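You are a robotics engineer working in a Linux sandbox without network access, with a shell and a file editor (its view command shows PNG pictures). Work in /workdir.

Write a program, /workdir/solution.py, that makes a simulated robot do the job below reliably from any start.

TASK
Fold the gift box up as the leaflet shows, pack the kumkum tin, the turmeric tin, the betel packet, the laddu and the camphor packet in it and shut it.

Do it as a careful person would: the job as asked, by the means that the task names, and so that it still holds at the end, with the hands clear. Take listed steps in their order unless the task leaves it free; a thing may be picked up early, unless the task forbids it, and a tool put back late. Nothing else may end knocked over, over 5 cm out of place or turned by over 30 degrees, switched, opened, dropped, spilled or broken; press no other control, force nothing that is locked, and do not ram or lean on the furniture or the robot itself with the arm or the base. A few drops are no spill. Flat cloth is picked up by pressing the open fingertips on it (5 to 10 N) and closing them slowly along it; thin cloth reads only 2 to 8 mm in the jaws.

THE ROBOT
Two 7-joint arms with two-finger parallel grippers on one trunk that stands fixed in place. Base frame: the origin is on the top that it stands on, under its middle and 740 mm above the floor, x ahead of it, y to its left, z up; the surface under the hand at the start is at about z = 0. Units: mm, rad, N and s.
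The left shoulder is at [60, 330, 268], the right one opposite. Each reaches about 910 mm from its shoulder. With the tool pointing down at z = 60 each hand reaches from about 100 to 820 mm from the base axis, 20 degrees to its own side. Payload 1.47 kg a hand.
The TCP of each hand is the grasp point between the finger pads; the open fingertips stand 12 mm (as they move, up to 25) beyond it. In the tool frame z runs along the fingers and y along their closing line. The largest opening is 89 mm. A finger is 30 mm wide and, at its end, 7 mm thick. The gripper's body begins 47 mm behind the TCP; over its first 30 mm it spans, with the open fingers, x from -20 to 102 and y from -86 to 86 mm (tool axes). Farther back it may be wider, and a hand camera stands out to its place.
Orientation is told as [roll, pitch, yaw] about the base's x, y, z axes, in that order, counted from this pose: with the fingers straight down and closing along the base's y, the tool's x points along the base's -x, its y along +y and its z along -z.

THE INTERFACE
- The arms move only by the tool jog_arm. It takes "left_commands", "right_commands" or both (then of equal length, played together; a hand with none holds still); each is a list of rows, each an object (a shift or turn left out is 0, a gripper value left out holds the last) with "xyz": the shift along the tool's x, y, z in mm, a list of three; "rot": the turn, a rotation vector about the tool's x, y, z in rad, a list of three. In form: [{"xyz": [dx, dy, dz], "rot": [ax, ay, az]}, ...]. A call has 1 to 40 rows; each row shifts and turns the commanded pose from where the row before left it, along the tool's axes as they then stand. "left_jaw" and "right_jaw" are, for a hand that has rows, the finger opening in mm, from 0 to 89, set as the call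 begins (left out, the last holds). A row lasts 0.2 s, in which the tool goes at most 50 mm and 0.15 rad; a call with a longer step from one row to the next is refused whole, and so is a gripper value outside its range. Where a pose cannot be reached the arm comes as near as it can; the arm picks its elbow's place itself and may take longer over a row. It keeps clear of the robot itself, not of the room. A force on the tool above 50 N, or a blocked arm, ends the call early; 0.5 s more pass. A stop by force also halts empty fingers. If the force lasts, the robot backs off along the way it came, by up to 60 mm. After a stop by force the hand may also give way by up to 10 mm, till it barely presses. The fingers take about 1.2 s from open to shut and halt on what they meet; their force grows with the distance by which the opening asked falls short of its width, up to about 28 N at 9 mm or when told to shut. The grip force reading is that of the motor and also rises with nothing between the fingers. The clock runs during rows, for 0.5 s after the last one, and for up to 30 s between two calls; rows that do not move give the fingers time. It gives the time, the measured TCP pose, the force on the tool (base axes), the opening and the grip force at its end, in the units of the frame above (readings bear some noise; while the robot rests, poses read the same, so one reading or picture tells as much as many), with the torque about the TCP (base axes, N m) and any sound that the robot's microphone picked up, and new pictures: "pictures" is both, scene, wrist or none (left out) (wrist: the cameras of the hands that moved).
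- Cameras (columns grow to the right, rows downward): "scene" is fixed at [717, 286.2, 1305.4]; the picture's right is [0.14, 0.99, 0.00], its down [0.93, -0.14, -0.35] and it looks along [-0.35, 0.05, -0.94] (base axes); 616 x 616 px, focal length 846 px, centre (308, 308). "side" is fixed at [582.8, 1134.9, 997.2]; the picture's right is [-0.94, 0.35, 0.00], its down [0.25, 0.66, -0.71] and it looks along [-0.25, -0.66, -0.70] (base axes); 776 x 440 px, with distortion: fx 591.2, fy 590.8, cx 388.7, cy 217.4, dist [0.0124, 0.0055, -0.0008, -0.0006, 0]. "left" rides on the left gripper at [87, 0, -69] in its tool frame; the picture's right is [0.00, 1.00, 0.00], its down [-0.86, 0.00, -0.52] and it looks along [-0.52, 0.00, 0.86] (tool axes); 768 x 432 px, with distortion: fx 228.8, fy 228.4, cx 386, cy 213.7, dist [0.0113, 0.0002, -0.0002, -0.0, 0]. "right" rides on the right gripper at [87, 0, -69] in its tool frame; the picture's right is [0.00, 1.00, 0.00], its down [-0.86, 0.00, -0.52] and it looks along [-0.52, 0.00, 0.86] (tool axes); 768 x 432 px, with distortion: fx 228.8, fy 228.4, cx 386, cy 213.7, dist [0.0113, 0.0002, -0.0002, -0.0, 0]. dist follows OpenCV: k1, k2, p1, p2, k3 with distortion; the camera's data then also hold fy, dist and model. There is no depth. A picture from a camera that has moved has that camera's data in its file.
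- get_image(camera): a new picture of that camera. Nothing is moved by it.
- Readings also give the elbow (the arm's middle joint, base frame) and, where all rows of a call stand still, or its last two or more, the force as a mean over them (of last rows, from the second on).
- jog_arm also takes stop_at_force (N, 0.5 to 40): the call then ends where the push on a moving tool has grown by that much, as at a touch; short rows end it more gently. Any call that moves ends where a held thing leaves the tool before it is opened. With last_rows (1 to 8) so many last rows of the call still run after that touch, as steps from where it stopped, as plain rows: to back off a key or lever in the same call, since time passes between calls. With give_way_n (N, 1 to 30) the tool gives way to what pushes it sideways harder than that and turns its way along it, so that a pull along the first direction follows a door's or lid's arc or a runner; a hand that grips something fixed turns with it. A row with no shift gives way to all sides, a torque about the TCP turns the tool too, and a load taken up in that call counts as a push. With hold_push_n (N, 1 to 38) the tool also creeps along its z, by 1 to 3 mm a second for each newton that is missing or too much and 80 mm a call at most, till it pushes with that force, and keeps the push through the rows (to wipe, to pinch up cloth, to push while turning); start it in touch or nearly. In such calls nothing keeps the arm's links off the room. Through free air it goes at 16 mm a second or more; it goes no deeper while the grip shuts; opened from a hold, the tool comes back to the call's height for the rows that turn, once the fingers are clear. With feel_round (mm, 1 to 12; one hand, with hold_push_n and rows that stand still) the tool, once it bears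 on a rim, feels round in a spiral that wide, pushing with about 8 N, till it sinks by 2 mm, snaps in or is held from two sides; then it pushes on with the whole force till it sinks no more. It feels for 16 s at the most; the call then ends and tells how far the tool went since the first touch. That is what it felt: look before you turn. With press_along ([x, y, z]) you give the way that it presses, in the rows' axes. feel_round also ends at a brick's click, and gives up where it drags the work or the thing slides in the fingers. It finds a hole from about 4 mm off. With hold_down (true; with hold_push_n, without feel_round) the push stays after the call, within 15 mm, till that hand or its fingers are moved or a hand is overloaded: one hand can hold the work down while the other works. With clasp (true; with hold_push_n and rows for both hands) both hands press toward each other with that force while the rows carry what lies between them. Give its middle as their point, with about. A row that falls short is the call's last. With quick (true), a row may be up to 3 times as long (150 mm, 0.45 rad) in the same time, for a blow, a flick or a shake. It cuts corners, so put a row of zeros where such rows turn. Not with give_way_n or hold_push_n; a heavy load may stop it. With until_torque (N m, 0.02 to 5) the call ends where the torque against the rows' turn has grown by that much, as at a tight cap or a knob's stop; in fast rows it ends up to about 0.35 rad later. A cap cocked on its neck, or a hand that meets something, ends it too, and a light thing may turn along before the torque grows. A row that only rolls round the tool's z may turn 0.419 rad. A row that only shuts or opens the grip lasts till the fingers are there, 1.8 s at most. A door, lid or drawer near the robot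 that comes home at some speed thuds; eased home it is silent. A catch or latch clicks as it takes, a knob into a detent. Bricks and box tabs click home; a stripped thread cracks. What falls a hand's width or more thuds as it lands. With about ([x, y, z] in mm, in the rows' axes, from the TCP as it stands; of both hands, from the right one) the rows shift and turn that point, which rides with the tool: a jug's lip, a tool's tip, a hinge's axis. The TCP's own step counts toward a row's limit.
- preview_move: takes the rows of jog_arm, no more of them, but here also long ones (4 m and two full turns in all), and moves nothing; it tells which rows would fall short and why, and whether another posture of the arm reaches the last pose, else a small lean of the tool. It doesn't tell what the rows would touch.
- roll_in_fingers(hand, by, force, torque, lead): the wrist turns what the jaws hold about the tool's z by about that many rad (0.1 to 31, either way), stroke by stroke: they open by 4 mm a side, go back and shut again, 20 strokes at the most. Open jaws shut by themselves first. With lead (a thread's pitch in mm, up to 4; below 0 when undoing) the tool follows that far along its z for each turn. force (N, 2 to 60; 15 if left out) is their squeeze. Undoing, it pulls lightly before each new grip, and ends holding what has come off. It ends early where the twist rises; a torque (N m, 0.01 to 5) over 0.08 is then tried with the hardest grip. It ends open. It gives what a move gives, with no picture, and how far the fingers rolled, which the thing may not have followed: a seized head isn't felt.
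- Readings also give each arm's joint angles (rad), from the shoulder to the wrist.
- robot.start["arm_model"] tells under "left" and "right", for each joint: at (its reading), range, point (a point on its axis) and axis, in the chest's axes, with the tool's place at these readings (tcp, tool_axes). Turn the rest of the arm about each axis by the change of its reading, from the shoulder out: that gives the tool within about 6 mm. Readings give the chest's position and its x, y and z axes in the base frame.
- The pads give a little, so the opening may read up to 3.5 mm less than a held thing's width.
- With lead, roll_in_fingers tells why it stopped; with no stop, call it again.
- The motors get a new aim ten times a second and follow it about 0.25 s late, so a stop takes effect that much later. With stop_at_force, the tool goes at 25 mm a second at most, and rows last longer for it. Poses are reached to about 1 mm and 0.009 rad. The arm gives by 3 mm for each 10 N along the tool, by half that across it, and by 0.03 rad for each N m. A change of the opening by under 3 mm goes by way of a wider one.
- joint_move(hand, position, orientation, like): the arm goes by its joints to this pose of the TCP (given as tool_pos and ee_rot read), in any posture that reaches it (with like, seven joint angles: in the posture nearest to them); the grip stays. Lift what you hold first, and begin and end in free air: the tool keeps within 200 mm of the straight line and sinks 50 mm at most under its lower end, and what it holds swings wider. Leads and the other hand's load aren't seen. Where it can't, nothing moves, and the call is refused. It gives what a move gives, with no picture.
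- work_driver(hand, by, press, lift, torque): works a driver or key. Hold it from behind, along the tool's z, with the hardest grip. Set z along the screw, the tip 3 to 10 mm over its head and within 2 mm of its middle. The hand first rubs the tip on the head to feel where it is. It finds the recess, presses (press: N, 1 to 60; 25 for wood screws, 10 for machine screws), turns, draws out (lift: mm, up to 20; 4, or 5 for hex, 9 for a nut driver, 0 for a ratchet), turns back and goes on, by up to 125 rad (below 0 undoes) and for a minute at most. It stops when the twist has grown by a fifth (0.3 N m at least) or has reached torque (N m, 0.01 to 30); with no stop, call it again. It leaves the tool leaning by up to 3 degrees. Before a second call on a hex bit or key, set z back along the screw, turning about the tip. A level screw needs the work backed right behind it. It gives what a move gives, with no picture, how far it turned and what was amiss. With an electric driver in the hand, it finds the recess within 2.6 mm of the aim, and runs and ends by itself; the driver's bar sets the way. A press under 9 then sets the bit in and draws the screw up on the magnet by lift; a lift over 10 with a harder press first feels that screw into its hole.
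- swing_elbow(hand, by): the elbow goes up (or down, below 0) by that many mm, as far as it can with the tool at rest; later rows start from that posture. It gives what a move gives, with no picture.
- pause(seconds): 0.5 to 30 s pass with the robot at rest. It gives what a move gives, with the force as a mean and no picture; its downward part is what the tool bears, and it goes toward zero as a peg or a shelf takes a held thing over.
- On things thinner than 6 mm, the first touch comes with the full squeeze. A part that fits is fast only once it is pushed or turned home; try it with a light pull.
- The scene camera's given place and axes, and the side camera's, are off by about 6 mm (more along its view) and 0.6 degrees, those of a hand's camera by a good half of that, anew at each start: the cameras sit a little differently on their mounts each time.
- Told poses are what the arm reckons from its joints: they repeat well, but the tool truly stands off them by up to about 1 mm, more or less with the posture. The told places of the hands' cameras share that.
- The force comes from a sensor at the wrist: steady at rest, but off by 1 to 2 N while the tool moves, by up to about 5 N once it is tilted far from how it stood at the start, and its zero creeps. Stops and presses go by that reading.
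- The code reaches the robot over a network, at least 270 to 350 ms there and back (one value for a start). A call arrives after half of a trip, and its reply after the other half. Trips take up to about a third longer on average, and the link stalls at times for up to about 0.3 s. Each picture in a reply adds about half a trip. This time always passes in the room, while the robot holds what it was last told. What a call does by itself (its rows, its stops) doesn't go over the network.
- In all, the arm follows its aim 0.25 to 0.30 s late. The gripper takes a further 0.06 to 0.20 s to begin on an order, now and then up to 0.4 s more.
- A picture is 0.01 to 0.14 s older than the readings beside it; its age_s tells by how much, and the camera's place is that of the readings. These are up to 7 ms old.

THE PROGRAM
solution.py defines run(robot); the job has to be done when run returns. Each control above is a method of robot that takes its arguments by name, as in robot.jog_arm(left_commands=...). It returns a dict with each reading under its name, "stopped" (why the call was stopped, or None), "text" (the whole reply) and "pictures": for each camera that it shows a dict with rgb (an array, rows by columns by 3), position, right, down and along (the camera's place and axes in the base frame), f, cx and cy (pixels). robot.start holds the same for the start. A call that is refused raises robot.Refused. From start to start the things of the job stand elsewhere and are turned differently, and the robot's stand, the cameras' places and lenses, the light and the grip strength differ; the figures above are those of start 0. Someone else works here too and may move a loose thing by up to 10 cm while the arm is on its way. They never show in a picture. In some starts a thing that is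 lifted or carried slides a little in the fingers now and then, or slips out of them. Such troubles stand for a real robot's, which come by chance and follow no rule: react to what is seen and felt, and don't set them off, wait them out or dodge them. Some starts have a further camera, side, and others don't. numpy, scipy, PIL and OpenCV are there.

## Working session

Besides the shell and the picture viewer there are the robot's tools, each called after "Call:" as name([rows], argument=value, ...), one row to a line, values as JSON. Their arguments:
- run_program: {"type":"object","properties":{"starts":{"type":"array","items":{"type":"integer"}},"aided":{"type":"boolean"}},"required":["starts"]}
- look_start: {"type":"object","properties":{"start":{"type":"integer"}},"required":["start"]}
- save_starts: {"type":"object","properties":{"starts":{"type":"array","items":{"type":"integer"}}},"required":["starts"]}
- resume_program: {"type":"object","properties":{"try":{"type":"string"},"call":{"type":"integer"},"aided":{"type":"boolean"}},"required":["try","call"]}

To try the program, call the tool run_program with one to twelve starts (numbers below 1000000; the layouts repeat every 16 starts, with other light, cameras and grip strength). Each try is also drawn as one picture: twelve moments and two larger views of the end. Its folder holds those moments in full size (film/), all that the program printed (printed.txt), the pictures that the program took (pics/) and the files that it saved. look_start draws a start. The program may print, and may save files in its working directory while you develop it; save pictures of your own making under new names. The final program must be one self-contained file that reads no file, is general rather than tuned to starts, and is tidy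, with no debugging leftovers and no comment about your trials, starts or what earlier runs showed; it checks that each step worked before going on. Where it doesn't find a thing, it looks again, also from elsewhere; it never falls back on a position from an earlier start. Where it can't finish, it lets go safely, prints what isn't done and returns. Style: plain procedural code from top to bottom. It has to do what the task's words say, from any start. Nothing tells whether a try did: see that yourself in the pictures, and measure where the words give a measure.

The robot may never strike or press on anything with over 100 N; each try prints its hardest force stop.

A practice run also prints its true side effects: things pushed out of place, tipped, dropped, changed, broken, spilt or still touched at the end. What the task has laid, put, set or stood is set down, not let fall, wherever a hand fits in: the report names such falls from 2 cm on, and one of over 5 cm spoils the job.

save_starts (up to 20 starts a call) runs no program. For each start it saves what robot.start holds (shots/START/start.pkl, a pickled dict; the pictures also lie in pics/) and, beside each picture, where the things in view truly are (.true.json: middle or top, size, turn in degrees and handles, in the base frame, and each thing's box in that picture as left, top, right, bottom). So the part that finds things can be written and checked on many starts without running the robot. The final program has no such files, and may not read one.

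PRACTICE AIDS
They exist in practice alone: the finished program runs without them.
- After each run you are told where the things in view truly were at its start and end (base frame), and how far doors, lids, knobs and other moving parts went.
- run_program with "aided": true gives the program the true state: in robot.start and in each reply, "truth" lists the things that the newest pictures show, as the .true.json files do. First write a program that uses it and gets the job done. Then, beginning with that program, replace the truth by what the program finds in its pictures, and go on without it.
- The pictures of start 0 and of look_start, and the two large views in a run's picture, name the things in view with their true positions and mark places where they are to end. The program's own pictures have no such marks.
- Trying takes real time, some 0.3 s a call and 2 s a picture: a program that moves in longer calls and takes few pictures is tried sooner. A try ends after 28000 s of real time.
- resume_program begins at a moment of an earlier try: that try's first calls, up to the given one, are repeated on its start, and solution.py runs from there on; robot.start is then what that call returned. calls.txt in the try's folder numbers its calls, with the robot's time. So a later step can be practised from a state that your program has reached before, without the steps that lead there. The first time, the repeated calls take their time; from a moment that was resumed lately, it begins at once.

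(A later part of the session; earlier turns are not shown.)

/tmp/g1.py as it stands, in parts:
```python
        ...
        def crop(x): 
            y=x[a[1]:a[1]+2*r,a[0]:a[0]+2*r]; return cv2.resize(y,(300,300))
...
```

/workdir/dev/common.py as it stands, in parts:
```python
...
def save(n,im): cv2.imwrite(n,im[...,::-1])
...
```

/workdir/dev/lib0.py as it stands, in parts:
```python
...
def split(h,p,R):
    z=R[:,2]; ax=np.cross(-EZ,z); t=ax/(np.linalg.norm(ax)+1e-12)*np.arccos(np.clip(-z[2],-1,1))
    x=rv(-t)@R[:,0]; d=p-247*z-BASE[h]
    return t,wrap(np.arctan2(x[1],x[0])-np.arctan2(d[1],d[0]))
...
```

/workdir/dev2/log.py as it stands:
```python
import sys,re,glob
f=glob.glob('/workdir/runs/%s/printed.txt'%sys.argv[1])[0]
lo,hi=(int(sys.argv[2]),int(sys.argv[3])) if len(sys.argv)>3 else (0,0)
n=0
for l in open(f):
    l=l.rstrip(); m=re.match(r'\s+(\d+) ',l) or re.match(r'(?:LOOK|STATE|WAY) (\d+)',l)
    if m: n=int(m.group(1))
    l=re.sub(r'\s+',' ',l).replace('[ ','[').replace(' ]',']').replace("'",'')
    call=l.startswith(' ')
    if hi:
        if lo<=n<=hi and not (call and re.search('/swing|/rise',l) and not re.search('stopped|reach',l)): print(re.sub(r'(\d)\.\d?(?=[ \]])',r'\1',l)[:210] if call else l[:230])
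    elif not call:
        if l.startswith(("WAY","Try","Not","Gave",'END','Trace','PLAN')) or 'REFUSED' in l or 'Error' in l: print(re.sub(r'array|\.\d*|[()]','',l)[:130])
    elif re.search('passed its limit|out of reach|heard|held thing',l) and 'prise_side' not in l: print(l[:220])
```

```bash
cd /workdir; python3 dev2/log.py 109_start116 228 330 | cut -c1-200; ls runs/109_start116 runs/109_start116/pics | head -150 | tr '\n' ' '
```

```text
LOOK 228 [s, r] [331. -191.7 61.] share 0.92 hits 122 cpu 0.3 fr=28 s+=83 e++=85 e+-=85 s-=83 e-+=86 e--=86
LOOK 232 [s, r] [333.7 -193.3 60.9] share 0.87 hits 155 cpu 0.3 fr=23 s+=84 e++=86 e+-=85 s-=82 e-+=85 e--=85
WAY 232 fold_front room 29 {hand: right, dislike: 0, s: -1}
 236 441s l fold_front/press_down tip [34 34 8] F [-0 0 0] w 44 g 0.0
 237 444s l press_down/touch_down tip [35 34 3] F [-0 0 1] w 44 g 0 stopped in row 7 (left hand): the force on the tool changed
 238 445s l fold_front/press_down tip [34 34 2] F [3 3 10] w 45 g 2.8
 239 447s l fold_front/press_down tip [33 33 2] F [3 6 19] w 46 g 5.3
 240 448s l fold_front/press_down tip [33 33 2] F [4 9 27] w 46 g 6.3
LOOK 242 [s, r] [334.9 -194.9 61.2] share 0.84 hits 109 cpu 0.5 fr=22 s+=84 e++=85 e+-=85 s-=83 e-+=85 e--=85
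 243 452s r fold_front/roll_front tip [-60 -192 110] F [0 -0 0] w 0 g 19.4
 244 453s r fold_front/roll_front tip [-59 -193 18] F [0 -0 0] w 0 g 19.7
 245 456s r fold_front/roll_front tip [-59 -178 19] F [0 -0 0] w 0 g 19 stopped in row 9 (right hand): the force on the tool changed
 246 461s r fold_front/roll_front tip [-58 -27 64] F [-0 -1 7] w 0 g 19.2
 247 464s r fold_front/roll_front tip [-58 -40 21] F [1 3 9] w 0 g 19.3
 248 467s r fold_front/roll_front tip [-59 -31 124] F [0 -0 -0] w 0 g 19.3
LOOK 250 [s, r] [335.2 -198.1 62.3] share 0.68 hits 122 cpu 1.5 fr=55 to=54 in=30 s+=83 e++=85 e+-=85 s-=81 e-+=85 e--=85
 251 471s r fold_front/squeeze_front tip [-60 -68 132] F [0 -0 0] w 79 g 0.3
 252 472s r fold_front/squeeze_front tip [-59 -72 32] F [-2 -6 5] w 81 g 5.5
 253 475s r fold_front/squeeze_front tip [-57 -33 48] F [-3 -8 13] w 83 g 9.0
 254 477s r fold_front/squeeze_front tip [-59 -35 67] F [0 -1 0] w 80 g 0.8
 255 478s r fold_front/squeeze_front tip [-60 -41 62] F [0 -1 0] w 62 g 0.8
 256 479s r fold_front/squeeze_front tip [-60 -51 56] F [-0 -3 0] w 56 g 23.8
 257 481s r do_steps/free_hands tip [-60 -53 62] F [0 -0 0] w 81 g 0.1
 258 483s r do_steps/free_hands tip [-60 -54 154] F [0 0 -0] w 81 g 0.1
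 259 485s l do_steps/free_hands tip [37 35 8] F [-0 -0 0] w 68 g 0.1
 260 486s l do_steps/free_hands tip [37 35 146] F [-0 -0 -0] w 68 g 0.1
Trying again, as the inner wall is not bent far enough.
LOOK 263 [s, l, r] [325.5 -185.1 58.] share 0.88 hits 213 cpu 1.1 fr=46 to=46 in=31 s+=87 e++=85 e+-=85 s-=84 e-+=85 e--=85
STATE 263 486s
PLAN lift 0 room 18 cpu 2.9 (left, side, -1, -1, 2, array([325.5, -185.1, 58.]), array([340.5, -200.1, 58.]))
LOOK 269 [s, l] [326.4 -184.6 58.5] share 0.92 hits 224 cpu 0.2 fr=47 to=48 in=28 s+=86 e++=85 e+-=85 s-=83 e-+=85 e--=85
 270 504s l move_box/pinch_side tip [-107 0 75] F [-0 -0 -0] w 42 g 0.1
 271 505s l move_box/pinch_side tip [-107 -0 18] F [-0 -0 -0] w 42 g 0.0
 272 507s l pinch_side/pinch tip [-101 -0 19] F [0 -0 1] w 2 g 20.9
 273 508s l prepare/move_box tip [-107 -19 19] F [0 1 3] w 2 g 20.9
 274 510s l move_box/let_go tip [-101 0 19] F [-0 0 0] w 36 g 0.0
LOOK 277 [s, l] [340.9 -198.2 58.5] share 0.91 hits 217 cpu 0.2 fr=46 to=49 in=27 s+=86 e++=85 e+-=85 s-=85 e-+=85 e--=85
LOOK 281 [s, r] [340.4 -198.5 57.6] share 0.93 hits 142 cpu 0.2 fr=48 to=48 in=27 s+=83 e++=85 e+-=85 s-=82 e-+=85 e--=85
WAY 281 fold_front room 15 {hand: right, dislike: 12, s: -1}
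 285 530s l fold_front/press_down tip [35 34 7] F [-0 0 0] w 44 g 0.1
 286 532s l press_down/touch_down tip [34 34 3] F [-0 -0 0] w 44 g 0 stopped in row 7 (left hand): the force on the tool changed
 287 534s l fold_front/press_down tip [34 33 2] F [1 2 10] w 44 g 1.6
 288 535s l fold_front/press_down tip [33 33 2] F [2 7 19] w 46 g 4.2
 289 537s l fold_front/press_down tip [32 32 2] F [3 9 27] w 46 g 7.1
LOOK 291 [s, r] [341.4 -200. 58.] share 0.93 hits 130 cpu 0.2 fr=47 to=48 in=27 s+=83 e++=85 e+-=85 s-=82 e-+=85 e--=85
 292 540s r fold_front/squeeze_front tip [-60 -68 132] F [0 -0 0] w 80 g 0.0
 293 542s r fold_front/squeeze_front tip [-60 -69 29] F [0 -0 0] w 80 g 0.1
 294 544s r fold_front/squeeze_front tip [-59 -26 40] F [0 -3 0] w 80 g 1.5
 295 546s r fold_front/squeeze_front tip [-60 -36 68] F [0 -2 1] w 80 g 1.3
 296 548s r fold_front/squeeze_front tip [-60 -42 62] F [0 -2 -0] w 62 g 1.5
 297 549s r fold_front/squeeze_front tip [-60 -49 57] F [-1 -2 0] w 44 g 0.7
 298 553s r fold_front/squeeze_front tip [-59 -57 28] F [-2 6 11] w 46 g 4.9
 299 555s r fold_front/squeeze_front tip [-59 -55 22] F [0 3 4] w 28 g 5.0
 300 557s r fold_front/squeeze_front tip [-59 -55 11] F [0 0 1] w 26 g 2 stopped in row 5 (right hand): the held thing left the tool;
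 301 558s r fold_front/squeeze_front tip [-59 -55 11] F [-0 -0 3] w 26 g 1.8
 302 565s r fold_front/squeeze_front tip [-59 -61 8] F [-1 -2 2] w 9 g 23.6
 303 567s l fold_front/click_front tip [33 32 94] F [-0 0 0] w 43 g 0.0
 304 568s l fold_front/click_front tip [65 -59 79] F [-0 0 0] w 0 g 17.3
 305 570s l click_front/press_down tip [65 -59 61] F [-0 0 0] w 0 g 17.4
 306 572s l press_down/touch_down tip [65 -59 57] F [-0 0 0] w 0 g 18 stopped in row 7 (left hand): the force on the tool changed
 307 574s l click_front/press_down tip [65 -60 56] F [1 4 9] w 0 g 18.3
 308 575s l click_front/press_down tip [65 -61 56] F [2 6 15] w 0 g 18.2
 309 577s l click_front/press_down tip [64 -63 56] F [4 10 25] w 0 g 17.8
 310 578s l click_front/press_down tip [64 -63 56] F [5 12 31] w 0 g 17.9
 311 579s l click_front/press_down tip [64 -64 56] F [5 12 33] w 0 g 18.1
 312 582s r fold_front/click_front tip [-60 -61 8] F [-0 -2 0] w 9 g 15.2
 313 583s r fold_front/click_front tip [-60 -62 8] F [-0 -1 0] w 10 g 6 heard: click, click
 314 584s r fold_front/click_front tip [-59 -57 8] F [0 -0 0] w 26 g 0.3
 315 586s r fold_front/click_front tip [-100 -59 109] F [0 -0 0] w 26 g 0.1
LOOK 318 [s, r] [343.2 -202. 56.2] share 0.95 hits 179 cpu 0.3 fr=90 to=78 in=101 s+=89 e++=86 e+-=90 s-=90 e-+=85 e--=90
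STATE 318 587s
LOOK 324 [s, r] [340. -201.8 55.9] share 0.94 hits 152 cpu 0.2 fr=91 to=78 in=101 s+=90 e++=85 e+-=90 s-=90 e-+=85 e--=87
WAY 324 tip_back room 52 {hand: right, dislike: 0, s: 1}
 325 602s r tip_back/pinch_front tip [49 -60 74] F [0 -0 -0] w 40 g 0.1
 326 603s r tip_back/pinch_front tip [49 -60 21] F [0 0 0] w 40 g 0.1
 327 605s r pinch_front/pinch tip [49 -60 19] F [0 -0 1] w 9 g 23.1
 328 609s r do_steps/tip_back tip [50 8 115] F [0 -0 2] w 9 g 24.3
 329 611s r do_steps/tip_back tip [50 -61 20] F [-0 -0 1] w 9 g 23.9
 330 613s r tip_back/let_go tip [50 -60 21] F [0 -0 0] w 39 g 0.1
runs/109_start116: calls.txt film film.png looks.pkl pics printed.txt solution.py state_0.pkl state_120.pkl state_139.pkl state_151.pkl state_164.pkl state_177.pkl state_202.pkl state_216.pkl state_263.pkl state_318.pkl state_333.pkl state_364.pkl state_398.pkl state_446.pkl state_45.pkl state_488.pkl state_508.pkl state_528.pkl state_63.pkl state_94.pkl  runs/109_start116/pics: 000_left.json 000_left.png 000_right.json 000_right.png 000_scene.json 000_scene.png 000_side.json 000_side.png 003_right.json 003_right.png 005_right.json 005_right.png 008_right.json 008_right.png 010_scene.json 010_scene.png 011_scene.json 011_scene.png 012_right.json 012_right.png 023_scene.json 023_scene.png 024_right.json 024_right.png 026_scene.json 026_scene.png 027_right.json 027_right.png 038_scene.json 038_scene.png 039_right.json 039_right.png 053_scene.json 053_scene.png 054_right.json 054_right.png 058_scene.json 058_scene.png 059_right.json 059_right.png 074_scene.json 074_scene.png 075_left.json 075_left.png 076_right.json 076_right.png 085_left.json 085_left.png 087_left.json 087_left.png 090_left.json 090_left.png 092_scene.json 092_scene.png 093_scene.json 093_scene.png 094_left.json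 094_left.png 112_scene.json 112_scene.png 113_left.json 113_left.png 116_scene.json 116_scene.png 117_left.json 117_left.png 127_scene.json 127_scene.png 128_left.json 128_left.png 140_scene.json 140_scene.png 141_left.json 141_left.png 143_scene.json 143_scene.png 144_left.json 144_left.png 161_scene.json 161_scene.png 162_left.json 162_left.png 164_scene.json 164_scene.png 165_left.json 165_left.png 174_scene.json 174_scene.png 175_left.json 175_left.png 178_scene.json 178_scene.png 179_left.json 179_left.png 188_scene.json 188_scene.png 189_left.json 189_left.png 192_scene.json 192_scene.png 193_right.json 193_right.png 202_scene.json 202_scene.png 203_right.json 203_right.png 206_scene.json 206_scene.png 207_left.json 207_left.png 214_scene.json 214_scene.png 215_left.json 215_left.png 218_scene.json 218_scene.png 219_left.json 219_left.png 228_scene.json 228_scene.png 
```

```bash
cd /workdir; python3 dev2/log.py 109_start116 330 490 | cut -c1-190
```

```text
 330 613s r tip_back/let_go tip [50 -60 21] F [0 -0 0] w 39 g 0.1
LOOK 333 [s, r] [340.3 -202.7 55.1] share 0.93 hits 160 cpu 0.5 fr=92 to=78 in=101 ba=18 s+=90 e++=85 e+-=89 s-=91 e-+=85 e--=88
STATE 333 614s
PLAN lift 0 room 26 cpu 12.5 (right, front, 0, -1, 11, array([340.3, -202.7, 55.1]), array([490.3, -202.7, 92.6]))
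LOOK 337 [s, r] [344. -202.1 56.3] share 0.91 hits 146 cpu 0.2 fr=92 to=78 in=101 ba=19 s+=91 e++=84 e+-=88 s-=91 e-+=85 e--=89
 338 636s r move_box/pinch_front tip [0 -60 74] F [0 0 0] w 39 g 0.1
 339 637s r move_box/pinch_front tip [0 -61 18] F [0 -0 0] w 39 g 0.1
 340 640s r pinch_front/pinch tip [0 -61 17] F [0 -0 0] w 9 g 24.1
 341 643s r prepare/move_box tip [116 -170 17] F [0 -0 0] w 9 g 23.7
 342 645s r move_box/let_go tip [-0 -60 18] F [0 -0 0] w 35 g 0.1
LOOK 345 [s, r] [493.5 -203. 92.7] share 0.89 hits 133 cpu 0.2 fr=92 to=78 in=101 ba=19 s+=91 e++=84 e+-=88 s-=91 e-+=85 e--=90
LOOK 348 [s, r] [492.9 -203.5 92.8] share 0.88 hits 154 cpu 0.2 fr=90 to=78 in=101 ba=19 s+=90 e++=85 e+-=89 s-=90 e-+=85 e--=90
WAY 348 fold_wing room 26 {hand: right, dislike: 0, s: -1, sideways: 0}
 349 652s r raise_lid/pinch_front tip [-50 -60 75] F [0 -0 0] w 39 g 0.1
 350 653s r raise_lid/pinch_front tip [-49 -61 21] F [0 -0 0] w 39 g 0.0
 351 656s r pinch_front/pinch tip [-49 -60 20] F [0 -0 0] w 9 g 24.1
 354 664s l fold_wing/raise_lid tip [57 250 39] F [-0 0 0] w 50 g 0.0
 355 669s l fold_wing/raise_lid tip [58 8 190] F [-0 1 0] w 50 g 0.4
 356 670s l fold_wing/raise_lid tip [57 39 161] F [0 1 0] w 50 g 0.1
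 357 672s l raise_lid/pinch tip [57 40 158] F [0 3 1] w 4 g 22 left hand out of reach, approached as far as the arm can: row 1 (row 1: the arm would meet the other arm; shor
 358 673s l do_steps/free_hands tip [57 38 158] F [0 0 0] w 29 g 0.9
 359 675s l do_steps/free_hands tip [58 39 270] F [-0 -0 -0] w 28 g 0.2
 360 677s r do_steps/free_hands tip [-49 -60 20] F [0 -0 0] w 34 g 0.1
 361 679s r do_steps/free_hands tip [-50 -59 271] F [0 -0 0] w 34 g 0.0
Trying again, as the left hand stopped short: out of reach.
LOOK 364 [s, l, r] [492. -203.7 93.1] share 0.94 hits 289 cpu 0.6 fr=87 to=78 in=101 ba=39 s+=91 e++=85 e+-=90 s-=92 e-+=85 e--=90
STATE 364 679s
LOOK 368 [s, r] [496.3 -204.1 92.6] share 0.87 hits 188 cpu 0.2 fr=92 to=78 in=101 ba=41 s+=90 e++=85 e+-=88 s-=89 e-+=85 e--=88
WAY 368 fold_wing room 14 {hand: right, dislike: 12, s: -1, sideways: 0}
 369 688s r raise_lid/pinch_front tip [-50 -61 75] F [0 -0 0] w 39 g 0.1
 370 689s r raise_lid/pinch_front tip [-49 -60 21] F [0 -0 0] w 39 g 0.1
 371 691s r pinch_front/pinch tip [-49 -60 20] F [0 -0 0] w 9 g 24.1
 374 698s l fold_wing/raise_lid tip [57 210 114] F [0 0 0] w 50 g 0.0
 375 702s l fold_wing/raise_lid tip [57 8 190] F [0 1 0] w 50 g 0.6
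 376 704s l fold_wing/raise_lid tip [57 39 161] F [-0 1 0] w 50 g 0.7
 377 706s l raise_lid/pinch tip [57 64 157] F [0 1 0] w 2 g 20.9
 378 708s r do_steps/fold_wing tip [-50 -60 20] F [0 -0 0] w 35 g 0.0
 379 711s r do_steps/fold_wing tip [-79 -66 265] F [0 -0 0] w 35 g 0.0
 382 718s r do_steps/fold_wing tip [-136 96 121] F [0 -0 0] w 0 g 17.5
 383 725s r do_steps/fold_wing tip [-72 40 122] F [-1 -2 0] w 0 g 17.3
 384 727s r do_steps/fold_wing tip [-137 -6 250] F [0 -0 0] w 0 g 17.7
 387 733s r do_steps/fold_wing tip [-80 -67 132] F [0 -0 0] w 49 g 0.0
 388 734s r fold_wing/pinch_front tip [-49 -72 76] F [0 -0 1] w 49 g 0.1
 389 736s r fold_wing/pinch_front tip [-50 -72 22] F [0 -0 0] w 49 g 0.0
 390 738s r pinch_front/pinch tip [-50 -60 19] F [-0 -1 0] w 9 g 24.4
 391 740s l do_steps/fold_wing tip [57 64 159] F [0 0 0] w 50 g 0.1
 392 742s l do_steps/fold_wing tip [57 210 117] F [-0 -0 0] w 50 g 0.0
 394 745s r fold_wing/let_go tip [-49 -60 20] F [0 -0 0] w 36 g 0.0
LOOK 398 [s, r, l] [499.5 -203. 93.] share 0.86 hits 290 cpu 0.5 fr=92 to=78 in=101 ba=43 s+=91 e++=85 e+-=88 s-=93 w-=97 e-+=85 e--=88
STATE 398 748s
PLAN lift 0 room 32 cpu 8.4 (right, front, 0, -1, 8, array([499.5, -203. , 93.]), array([409.5, -203. , 145.5]))
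LOOK 404 [s, r] [498.8 -202.9 92.3] share 0.82 hits 154 cpu 0.4 fr=91 to=78 in=101 ba=43 s+=91 e++=85 e+-=90 s-=91 w-=94 e-+=85 e--=90
 405 768s r move_box/pinch_front tip [-0 -60 75] F [0 -0 0] w 40 g 0.1
 406 769s r move_box/pinch_front tip [-0 -60 18] F [0 0 0] w 40 g 0.1
 407 772s r pinch_front/pinch tip [-0 -60 18] F [0 -0 0] w 9 g 23.5
 408 775s r prepare/move_box tip [50 52 18] F [0 -0 0] w 9 g 24.3
 409 776s r move_box/let_go tip [-0 -59 18] F [-0 -0 0] w 36 g 0.1
LOOK 412 [s, r] [411. -201.3 144.8] share 0.88 hits 210 cpu 0.2 fr=91 to=78 in=101 ba=42 s+=91 e++=85 e+-=89 s-=91 w-=94 e-+=85 e--=88
LOOK 416 [s, l] [411.1 -202.5 145.7] share 0.95 hits 183 cpu 0.2 fr=90 to=78 in=101 ba=44 s+=89 e++=85 e+-=90 s-=91 w-=93 e-+=85 e--=90
WAY 416 fold_wing room 32 {hand: left, dislike: 0, s: 1, sideways: 0}
 417 788s l raise_lid/pinch_front tip [49 -60 74] F [0 -0 -0] w 40 g 0.0
 418 790s l raise_lid/pinch_front tip [50 -60 20] F [0 -0 -0] w 40 g 0.1
 419 792s l pinch_front/pinch tip [50 -60 19] F [0 0 -0] w 9 g 24.0
 422 797s r fold_wing/raise_lid tip [-57 203 122] F [0 -0 0] w 50 g 0.1
 423 801s r fold_wing/raise_lid tip [-58 9 190] F [-0 0 0] w 50 g 0.6
 424 803s r fold_wing/raise_lid tip [-58 39 161] F [-0 0 -0] w 50 g 0.3
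 425 806s r raise_lid/pinch tip [-58 64 157] F [0 0 0] w 3 g 20.9
 426 808s l do_steps/fold_wing tip [50 -60 20] F [0 0 -0] w 36 g 0.1
 427 810s l do_steps/fold_wing tip [80 -67 266] F [0 0 -0] w 36 g 0.1
 430 820s l do_steps/fold_wing tip [137 96 122] F [0 0 -0] w 0 g 17.5
 431 827s l do_steps/fold_wing tip [72 39 120] F [2 -2 -1] w 0 g 17.9
 432 829s l do_steps/fold_wing tip [136 -6 250] F [0 0 -0] w 0 g 17.7
 435 838s l do_steps/fold_wing tip [79 -67 131] F [0 0 -0] w 50 g 0.2
 436 840s l fold_wing/pinch_front tip [49 -72 76] F [0 0 -0] w 50 g 0.0
 437 841s l fold_wing/pinch_front tip [49 -72 22] F [0 -0 -0] w 50 g 0.0
 438 843s l pinch_front/pinch tip [49 -60 19] F [0 -1 -1] w 9 g 23.5
 439 846s r do_steps/fold_wing tip [-57 63 159] F [0 0 -0] w 50 g 0.1
 440 848s r do_steps/fold_wing tip [-57 209 118] F [-0 -0 -0] w 50 g 0.1
 442 851s l fold_wing/let_go tip [49 -60 20] F [0 0 -0] w 36 g 0.1
LOOK 446 [s, l, r] [412.5 -200.9 145.6] share 0.94 hits 320 cpu 0.6 fr=91 to=78 in=101 ba=44 s+=91 w+=96 e++=85 e+-=90 s-=92 w-=95 e-+=86 e--=89
STATE 446 852s
LOOK 452 [s, l] [412.3 -200. 145.8] share 0.96 hits 220 cpu 0.2 fr=91 to=78 in=101 ba=45 s+=90 w+=93 e++=85 e+-=89 s-=91 w-=93 e-+=85 e--=88
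WAY 452 fold_flap room 31 {hand: left, dislike: 0, s: 1}
 453 863s l raise_lid/pinch_front tip [49 -60 74] F [0 0 -0] w 40 g 0.1
 454 864s l raise_lid/pinch_front tip [49 -60 20] F [-0 -0 -0] w 40 g 0.1
 455 866s l pinch_front/pinch tip [49 -60 19] F [0 0 -0] w 9 g 23.8
 458 870s r fold_flap/raise_lid tip [-57 200 126] F [-0 -0 0] w 50 g 0.0
 459 875s r fold_flap/raise_lid tip [-57 8 190] F [-0 0 0] w 50 g 0.5
 460 876s r fold_flap/raise_lid tip [-58 38 182] F [0 0 0] w 50 g 0.4
 461 879s r raise_lid/pinch tip [-57 64 179] F [-0 0 0] w 2 g 20.8
 462 884s r do_steps/fold_flap tip [-58 214 70] F [-0 1 1] w 2 g 20.7
 463 886s r do_steps/fold_flap tip [-58 181 130] F [-1 2 1] w 2 g 20.5
 464 887s r do_steps/fold_flap tip [-58 181 129] F [-0 -0 0] w 30 g 0.0
 465 889s r do_steps/fold_flap tip [-57 165 187] F [0 -0 -0] w 30 g 0.0
 467 892s l fold_flap/let_go tip [49 -59 21] F [-0 0 0] w 36 g 0.0
LOOK 471 [s, l, r] [450.7 -148.1 506.] share 0.26 hits 61 cpu 7.4 fr=90 to=78 in=101 ba=7 li=4 s+=90 w+=93 e++=85 e+-=90 s-=90 w-=93 e-+=85 e--=90
 472 904s l do_steps/free_hands tip [49 -60 214] F [0 -0 -0] w 61 g 0.0
 473 905s l do_steps/free_hands tip [49 -60 214] F [-0 -0 -0] w 61 g 0.1
 474 906s r do_steps/free_hands tip [-57 165 213] F [-0 -0 0] w 54 g 0.1
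 475 908s r do_steps/free_hands tip [-57 165 213] F [0 -0 0] w 54 g 0.1
Trying again, as the box cannot be made out.
LOOK 478 [s, l, r] [439.8 -161.7 505.8] share 0.44 hits 127 cpu 7.9 fr=90 to=78 in=101 li=4 fl=60 s+=90 w+=93 e++=85 e+-=90 s-=90 w-=94 e-+=85 e--=90
LOOK 483 [s, l, r] [327.9 -308.4 325.1] share 0.31 hits 110 cpu 7.1 fr=94 to=78 in=101 ba=25 li=4 fl=32 s+=91 w+=93 e++=85 e+-=90 s-=90 w-=93 e-+=85 e--=90
LOOK 488 [s, l, r] [427.5 -182.6 145.5] share 0.67 hits 123 cpu 8.6 fr=93 to=78 in=101 ba=7 li=4 fl=80 s+=90 w+=93 e++=85 e+-=90 s-=90 w-=93 e-+=85 e--=89
STATE 488 936s
PLAN lift 0 room 35 cpu 2.2 (right, front, 0, -1, 4, array([427.5, -182.6, 145.5]), array([397.5, -182.6, 168.]))
```

```bash
cd /workdir; ls runs/109_start116/pics/*.png | awk -F/ '{print $4}' | tr '\n' ' ' | grep -o "4[4-8][0-9]_[a-z]*.png" | tr '\n' ' '; sed -n 453,475p runs/109_start116/calls.txt | cut -c1-200; python3 - <<'E'
from PIL import Image
import glob
d='runs/109_start116/pics/'
fs=[f for f in sorted(glob.glob(d+'*.png')) if 449<=int(f.split('/')[-1][:3])<=472]
print(fs)
ims=[Image.open(f).convert('RGB') for f in fs]
W=1540
rows=[];x=0;y=0;h=0
out=Image.new('RGB',(W,1500))
for im in ims:
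    if x+im.width>W: x=0;y+=h;h=0
    out.paste(im,(x,y)); x+=im.width; h=max(h,im.height)
out.crop((0,0,W,y+h)).save('/tmp/v.png')
E
```

```text
440_scene.png 441_right.png 444_scene.png 445_left.png 474_scene.png 475_left.png 476_right.png 481_scene.png 482_left.png 453 862.6 s jog_arm
454 864.0 s jog_arm
455 866.2 s jog_arm
456 867.3 s jog_arm
457 868.7 s joint_move
458 870.3 s jog_arm
459 874.9 s jog_arm
460 876.1 s jog_arm
461 878.7 s jog_arm
462 883.6 s jog_arm
463 885.6 s jog_arm
464 887.2 s jog_arm
465 888.6 s jog_arm
466 889.7 s jog_arm
467 891.5 s jog_arm
468 893.3 s jog_arm
469 893.6 s get_image
470 894.1 s get_image
471 894.6 s get_image
472 903.8 s jog_arm
473 904.8 s jog_arm
474 906.4 s jog_arm
475 907.5 s jog_arm
[]Traceback (most recent call last):
    fh = fp.fileno()
         ^^^^^^^^^
AttributeError: '_idat' object has no attribute 'fileno'

During handling of the above exception, another exception occurred:

Traceback (most recent call last):
  File "<stdin>", line 13, in <module>
ValueError: cannot write empty image
```

View /tmp/v.png

```text
The path /tmp/v.png does not exist. Please provide a valid path.
```

```bash
cd /workdir; cat > dev2/sheet.py <<'E'
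import sys,glob
from PIL import Image
d,lo,hi=sys.argv[1],int(sys.argv[2]),int(sys.argv[3])
fs=[f for f in sorted(glob.glob(f'runs/{d}/pics/*.png')) if lo<=int(f.split('/')[-1].split('_')[0])<=hi]
print([f.split('/')[-1] for f in fs])
W=1540;x=y=h=0
out=Image.new('RGB',(W,3000))
for f in fs:
    im=Image.open(f).convert('RGB')
    if x+im.width>W: x=0;y+=h;h=0
    out.paste(im,(x,y)); x+=im.width; h=max(h,im.height)
out.crop((0,0,W,y+h)).save('/tmp/v.png')
E
python3 dev2/sheet.py 109_start116 480 506
```

```text
['481_scene.png', '482_left.png', '499_scene.png', '500_left.png', '501_right.png', '506_scene.png']
```

View /tmp/v.png

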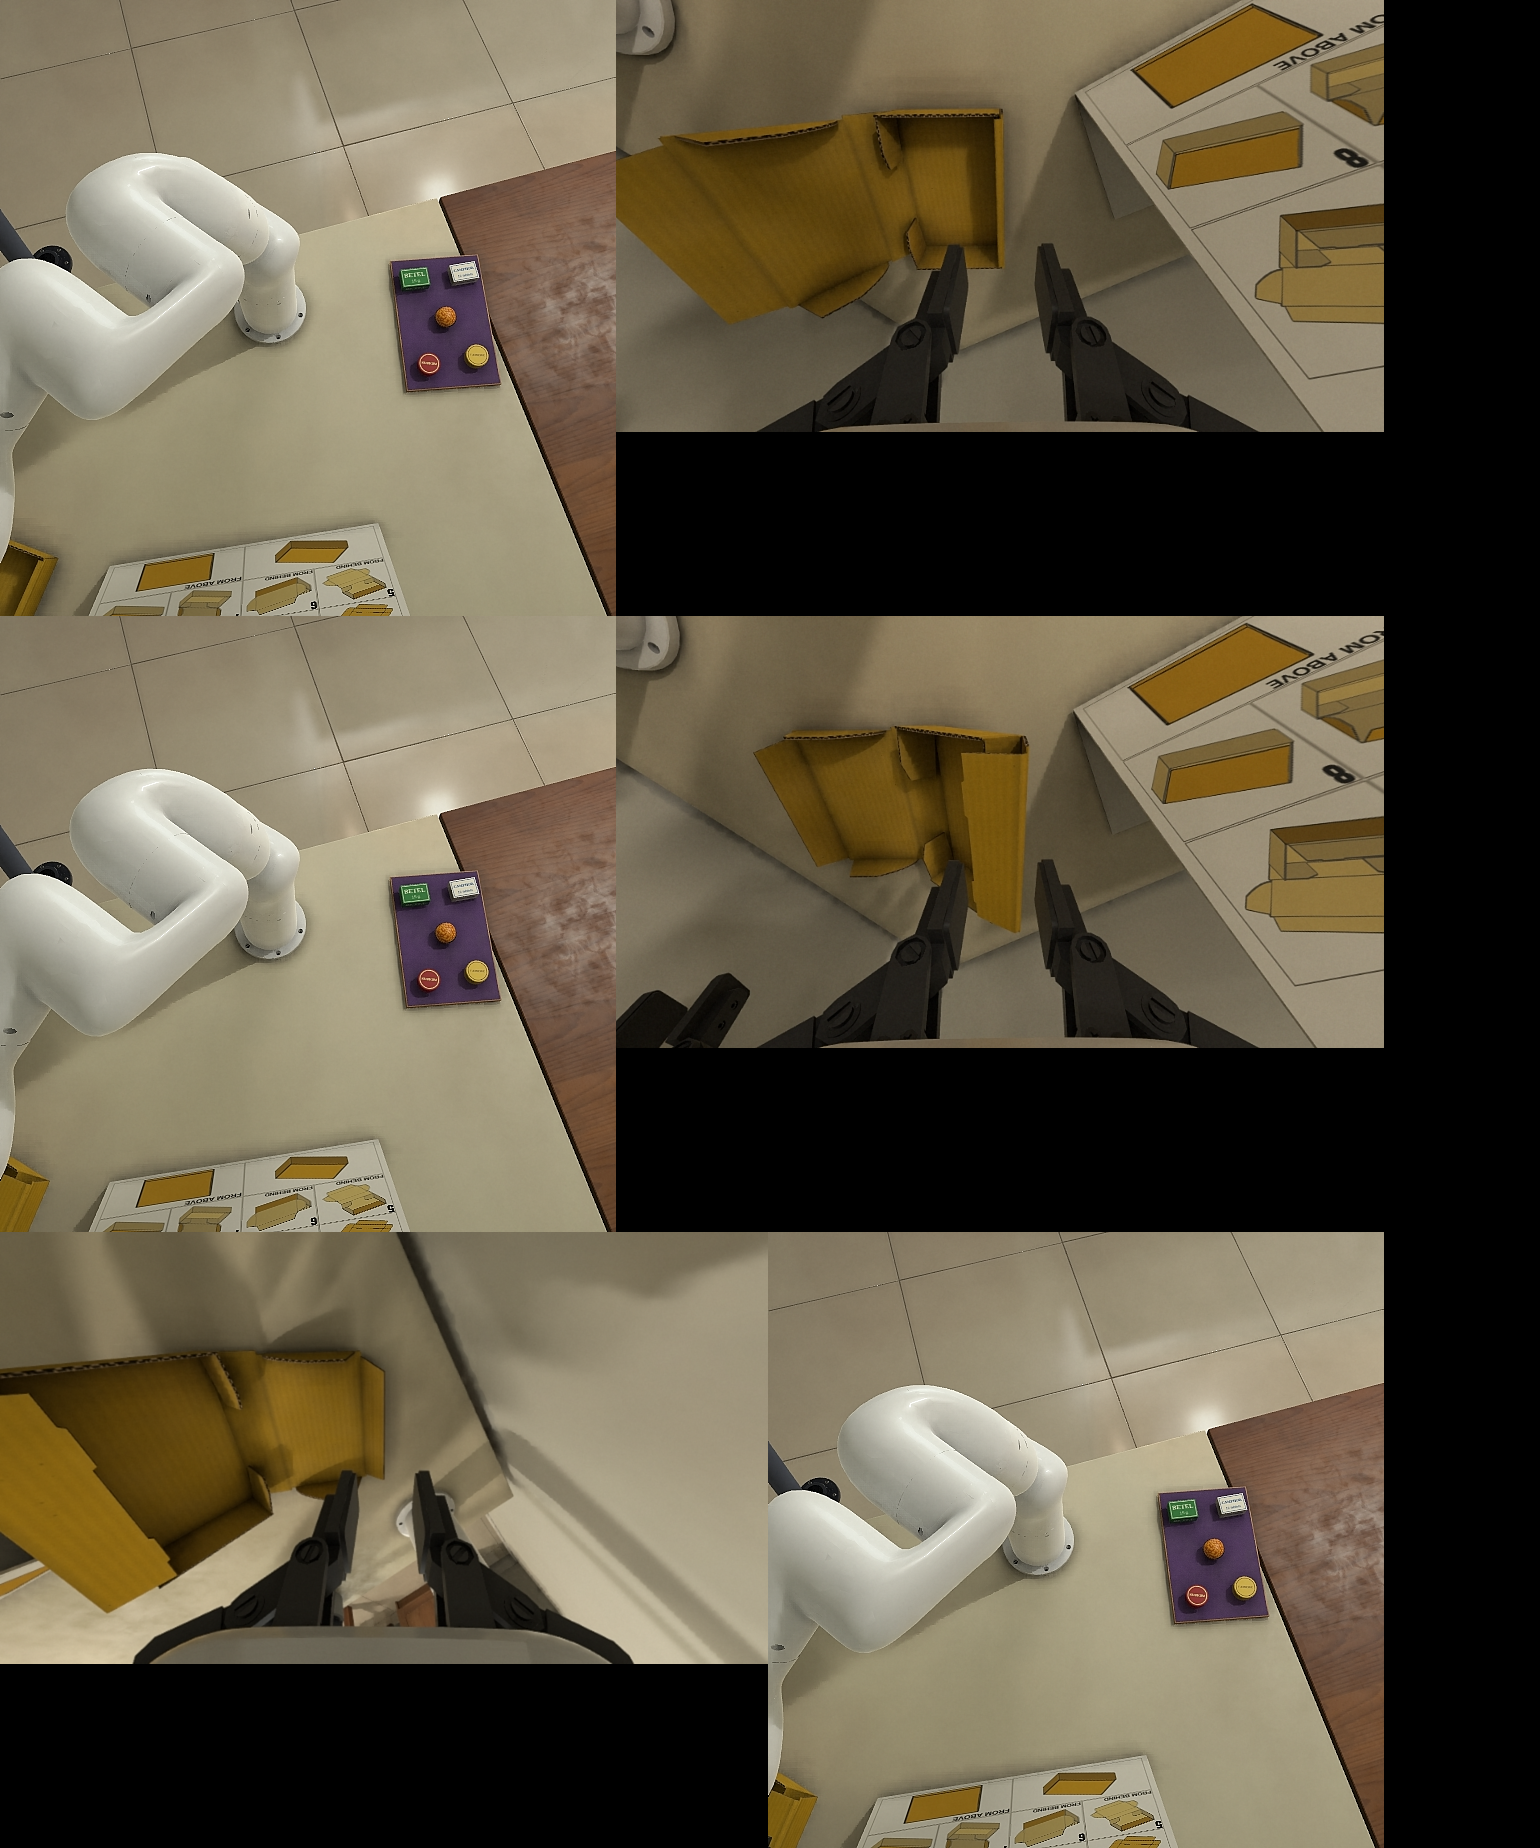

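```bash
cd /workdir; python3 dev2/sheet.py 109_start116 507 560; python3 dev2/log.py 109_start122 | cut -c1-250
```

```text
['507_left.png', '508_right.png', '511_scene.png', '512_left.png', '513_right.png', '516_scene.png', '517_left.png', '518_right.png', '520_scene.png', '521_right.png', '526_scene.png', '527_left.png', '528_right.png', '531_scene.png', '532_left.png', '533_right.png', '536_scene.png', '537_left.png', '538_right.png', '540_scene.png', '541_right.png', '546_scene.png', '547_left.png', '548_right.png', '551_scene.png', '552_left.png', '553_right.png', '556_scene.png', '557_left.png', '558_right.png', '560_scene.png']
WAY 11 lift_side room 43 {hand: right, dislike: 0, s: -1, y: 0, facing: -1}
WAY 36 crease_side room 45 {hand: right, dislike: 0, s: -1, facing: -1}
WAY 56 lift_side room 26 {hand: right, dislike: 5, s: 1, y: -25, facing: -1}
PLAN lift 0 room 44 cpu 2 right, side, -1, -1, 5, [524, -619, 320], [524, -619, 290]
WAY 94 crease_side room 45 {hand: right, dislike: 0, s: 1, facing: 1}
WAY 113 fold_ear room 108 {hand: right, dislike: 0, s: 1, t: -1, facing: 1}
WAY 126 fold_ear room 85 {hand: right, dislike: 0, s: -1, t: 1, facing: 1}
WAY 138 fold_ear room 67 {hand: right, dislike: 0, s: -1, t: -1, facing: -1}
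WAY 150 fold_ear room 13 {hand: right, dislike: 0, s: 1, t: 1, facing: -1}
WAY 162 tip_forward room 45 {hand: right, dislike: 0, s: 1, facing: 1}
PLAN lift 0 room -44 cpu 2 right, side, 1, -1, 35, [536, -615, -73], [251, -405, 61]
PLAN lift 260 room 32 cpu 5 right, side, 1, 1, 65, [536, -615, -73], [371, 44, 84]
Trying again, as the right hand stopped short: stopped in row 32 right hand: the force on the tool passed its limit at 50 N the re
PLAN lift 0 room -37 cpu 2 right, side, -1, -1, 34, [537, -610, -74], [252, -430, 68]
PLAN lift 260 room 38 cpu 5 right, side, -1, 1, 66, [537, -610, -74], [357, 19, 90]
WAY 210 fold_front room 39 {hand: right, dislike: 0, s: -1}
Trying again, as the right hand stopped short: stopped in row 9 right hand: the force on the tool passed its limit at 60 N the rea
PLAN lift 0 room 20 cpu 3 right, side, -1, -1, 3, [339, 13, 87], [369, 13, 87]
WAY 256 fold_front room 21 {hand: right, dislike: 12, s: -1}
Trying again, as the right hand stopped short: stopped in row 10 right hand: the force on the tool passed its limit at 62 N the re
PLAN lift 0 room 18 cpu 3 right, side, -1, -1, 5, [373, 13, 87], [343, 28, 57]
Trying again, as the box cannot be made out
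PLAN lift 0 room 17 cpu 3 right, side, 1, -1, 11, [343, 28 , 57], [373, 103 , -17]
322 REFUSED joint_move it found no way there; nothing moved
 323 686s r travel/swing tip [67.3 -0.7 184.1] F [0.4 -0.1 -0.7] w 60.9 g 0.0 right hand out of reach, approached as far as the arm can: row 9 (row 9: the arm would meet the other arm; sho
Trying again, as the right hand stopped short: out of reach
PLAN lift 0 room 16 cpu 3 right, side, -1, 1, 11, [342, 27, 57], [357, 87, -17]
331 REFUSED joint_move it found no way there; nothing moved
Trying again, as the box cannot be made out
358 REFUSED joint_move it found no way there; nothing moved
 359 756s r travel/swing tip [6.8 -12.7 241.4] F [4.8 -8.7 -0.2] w 60.9 g 0.0 right hand out of reach, approached as far as the arm can: row 12 (row 12: the arm would meet the other arm; s
PLAN lift 0 room 17 cpu 3 left, side, -1, -1, 5, [356, 45, -2], [371, 105, -17]
Trying again, as the box cannot be made out
PLAN lift 0 room 18 cpu 3 left, side, 1, -1, 5, [355, 50, -2], [370, 110, -17]
Trying again, as the box cannot be made out
PLAN lift 0 room 18 cpu 3 left, side, -1, 1, 5, [356, 47, -2], [371, 107, -17]
Trying again, as the box cannot be made out
PLAN lift 0 room 17 cpu 3 left, side, 1, 1, 4, [356, 52, -2], [371, 97, -17]
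Trying again, as the box cannot be made out
PLAN lift 0 room 15 cpu 3 right, side, -1, -1, 9, [356, 46, -2], [341, 151, -10]
Trying again, as the right hand stopped short: stopped in row 10 right hand: the force on the tool passed its limit at 55 N the re
PLAN lift 0 room 17 cpu 4 right, side, 1, -1, 4, [328, 71, -5], [328, 116, -12]
490 REFUSED joint_move it found no way there; nothing moved
 491 1111s r travel/swing tip [99.6 -2.1 155.7] F [1.1 0.1 -0.8] w 28.1 g 0.0 right hand out of reach, approached as far as the arm can: row 12 (row 12: the arm would meet the other arm; s
Trying again, as the box cannot be made out
507 REFUSED joint_move it found no way there; nothing moved
PLAN lift 0 room 18 cpu 3 right, side, -1, 1, 7, [332, 63, -4], [332, 153, -12]
Gave up, as the box cannot be made out Not done: fold the box, pack the kumkum tin, pack the turmeric tin, pack the betel packet, 
END 519 1177s
```

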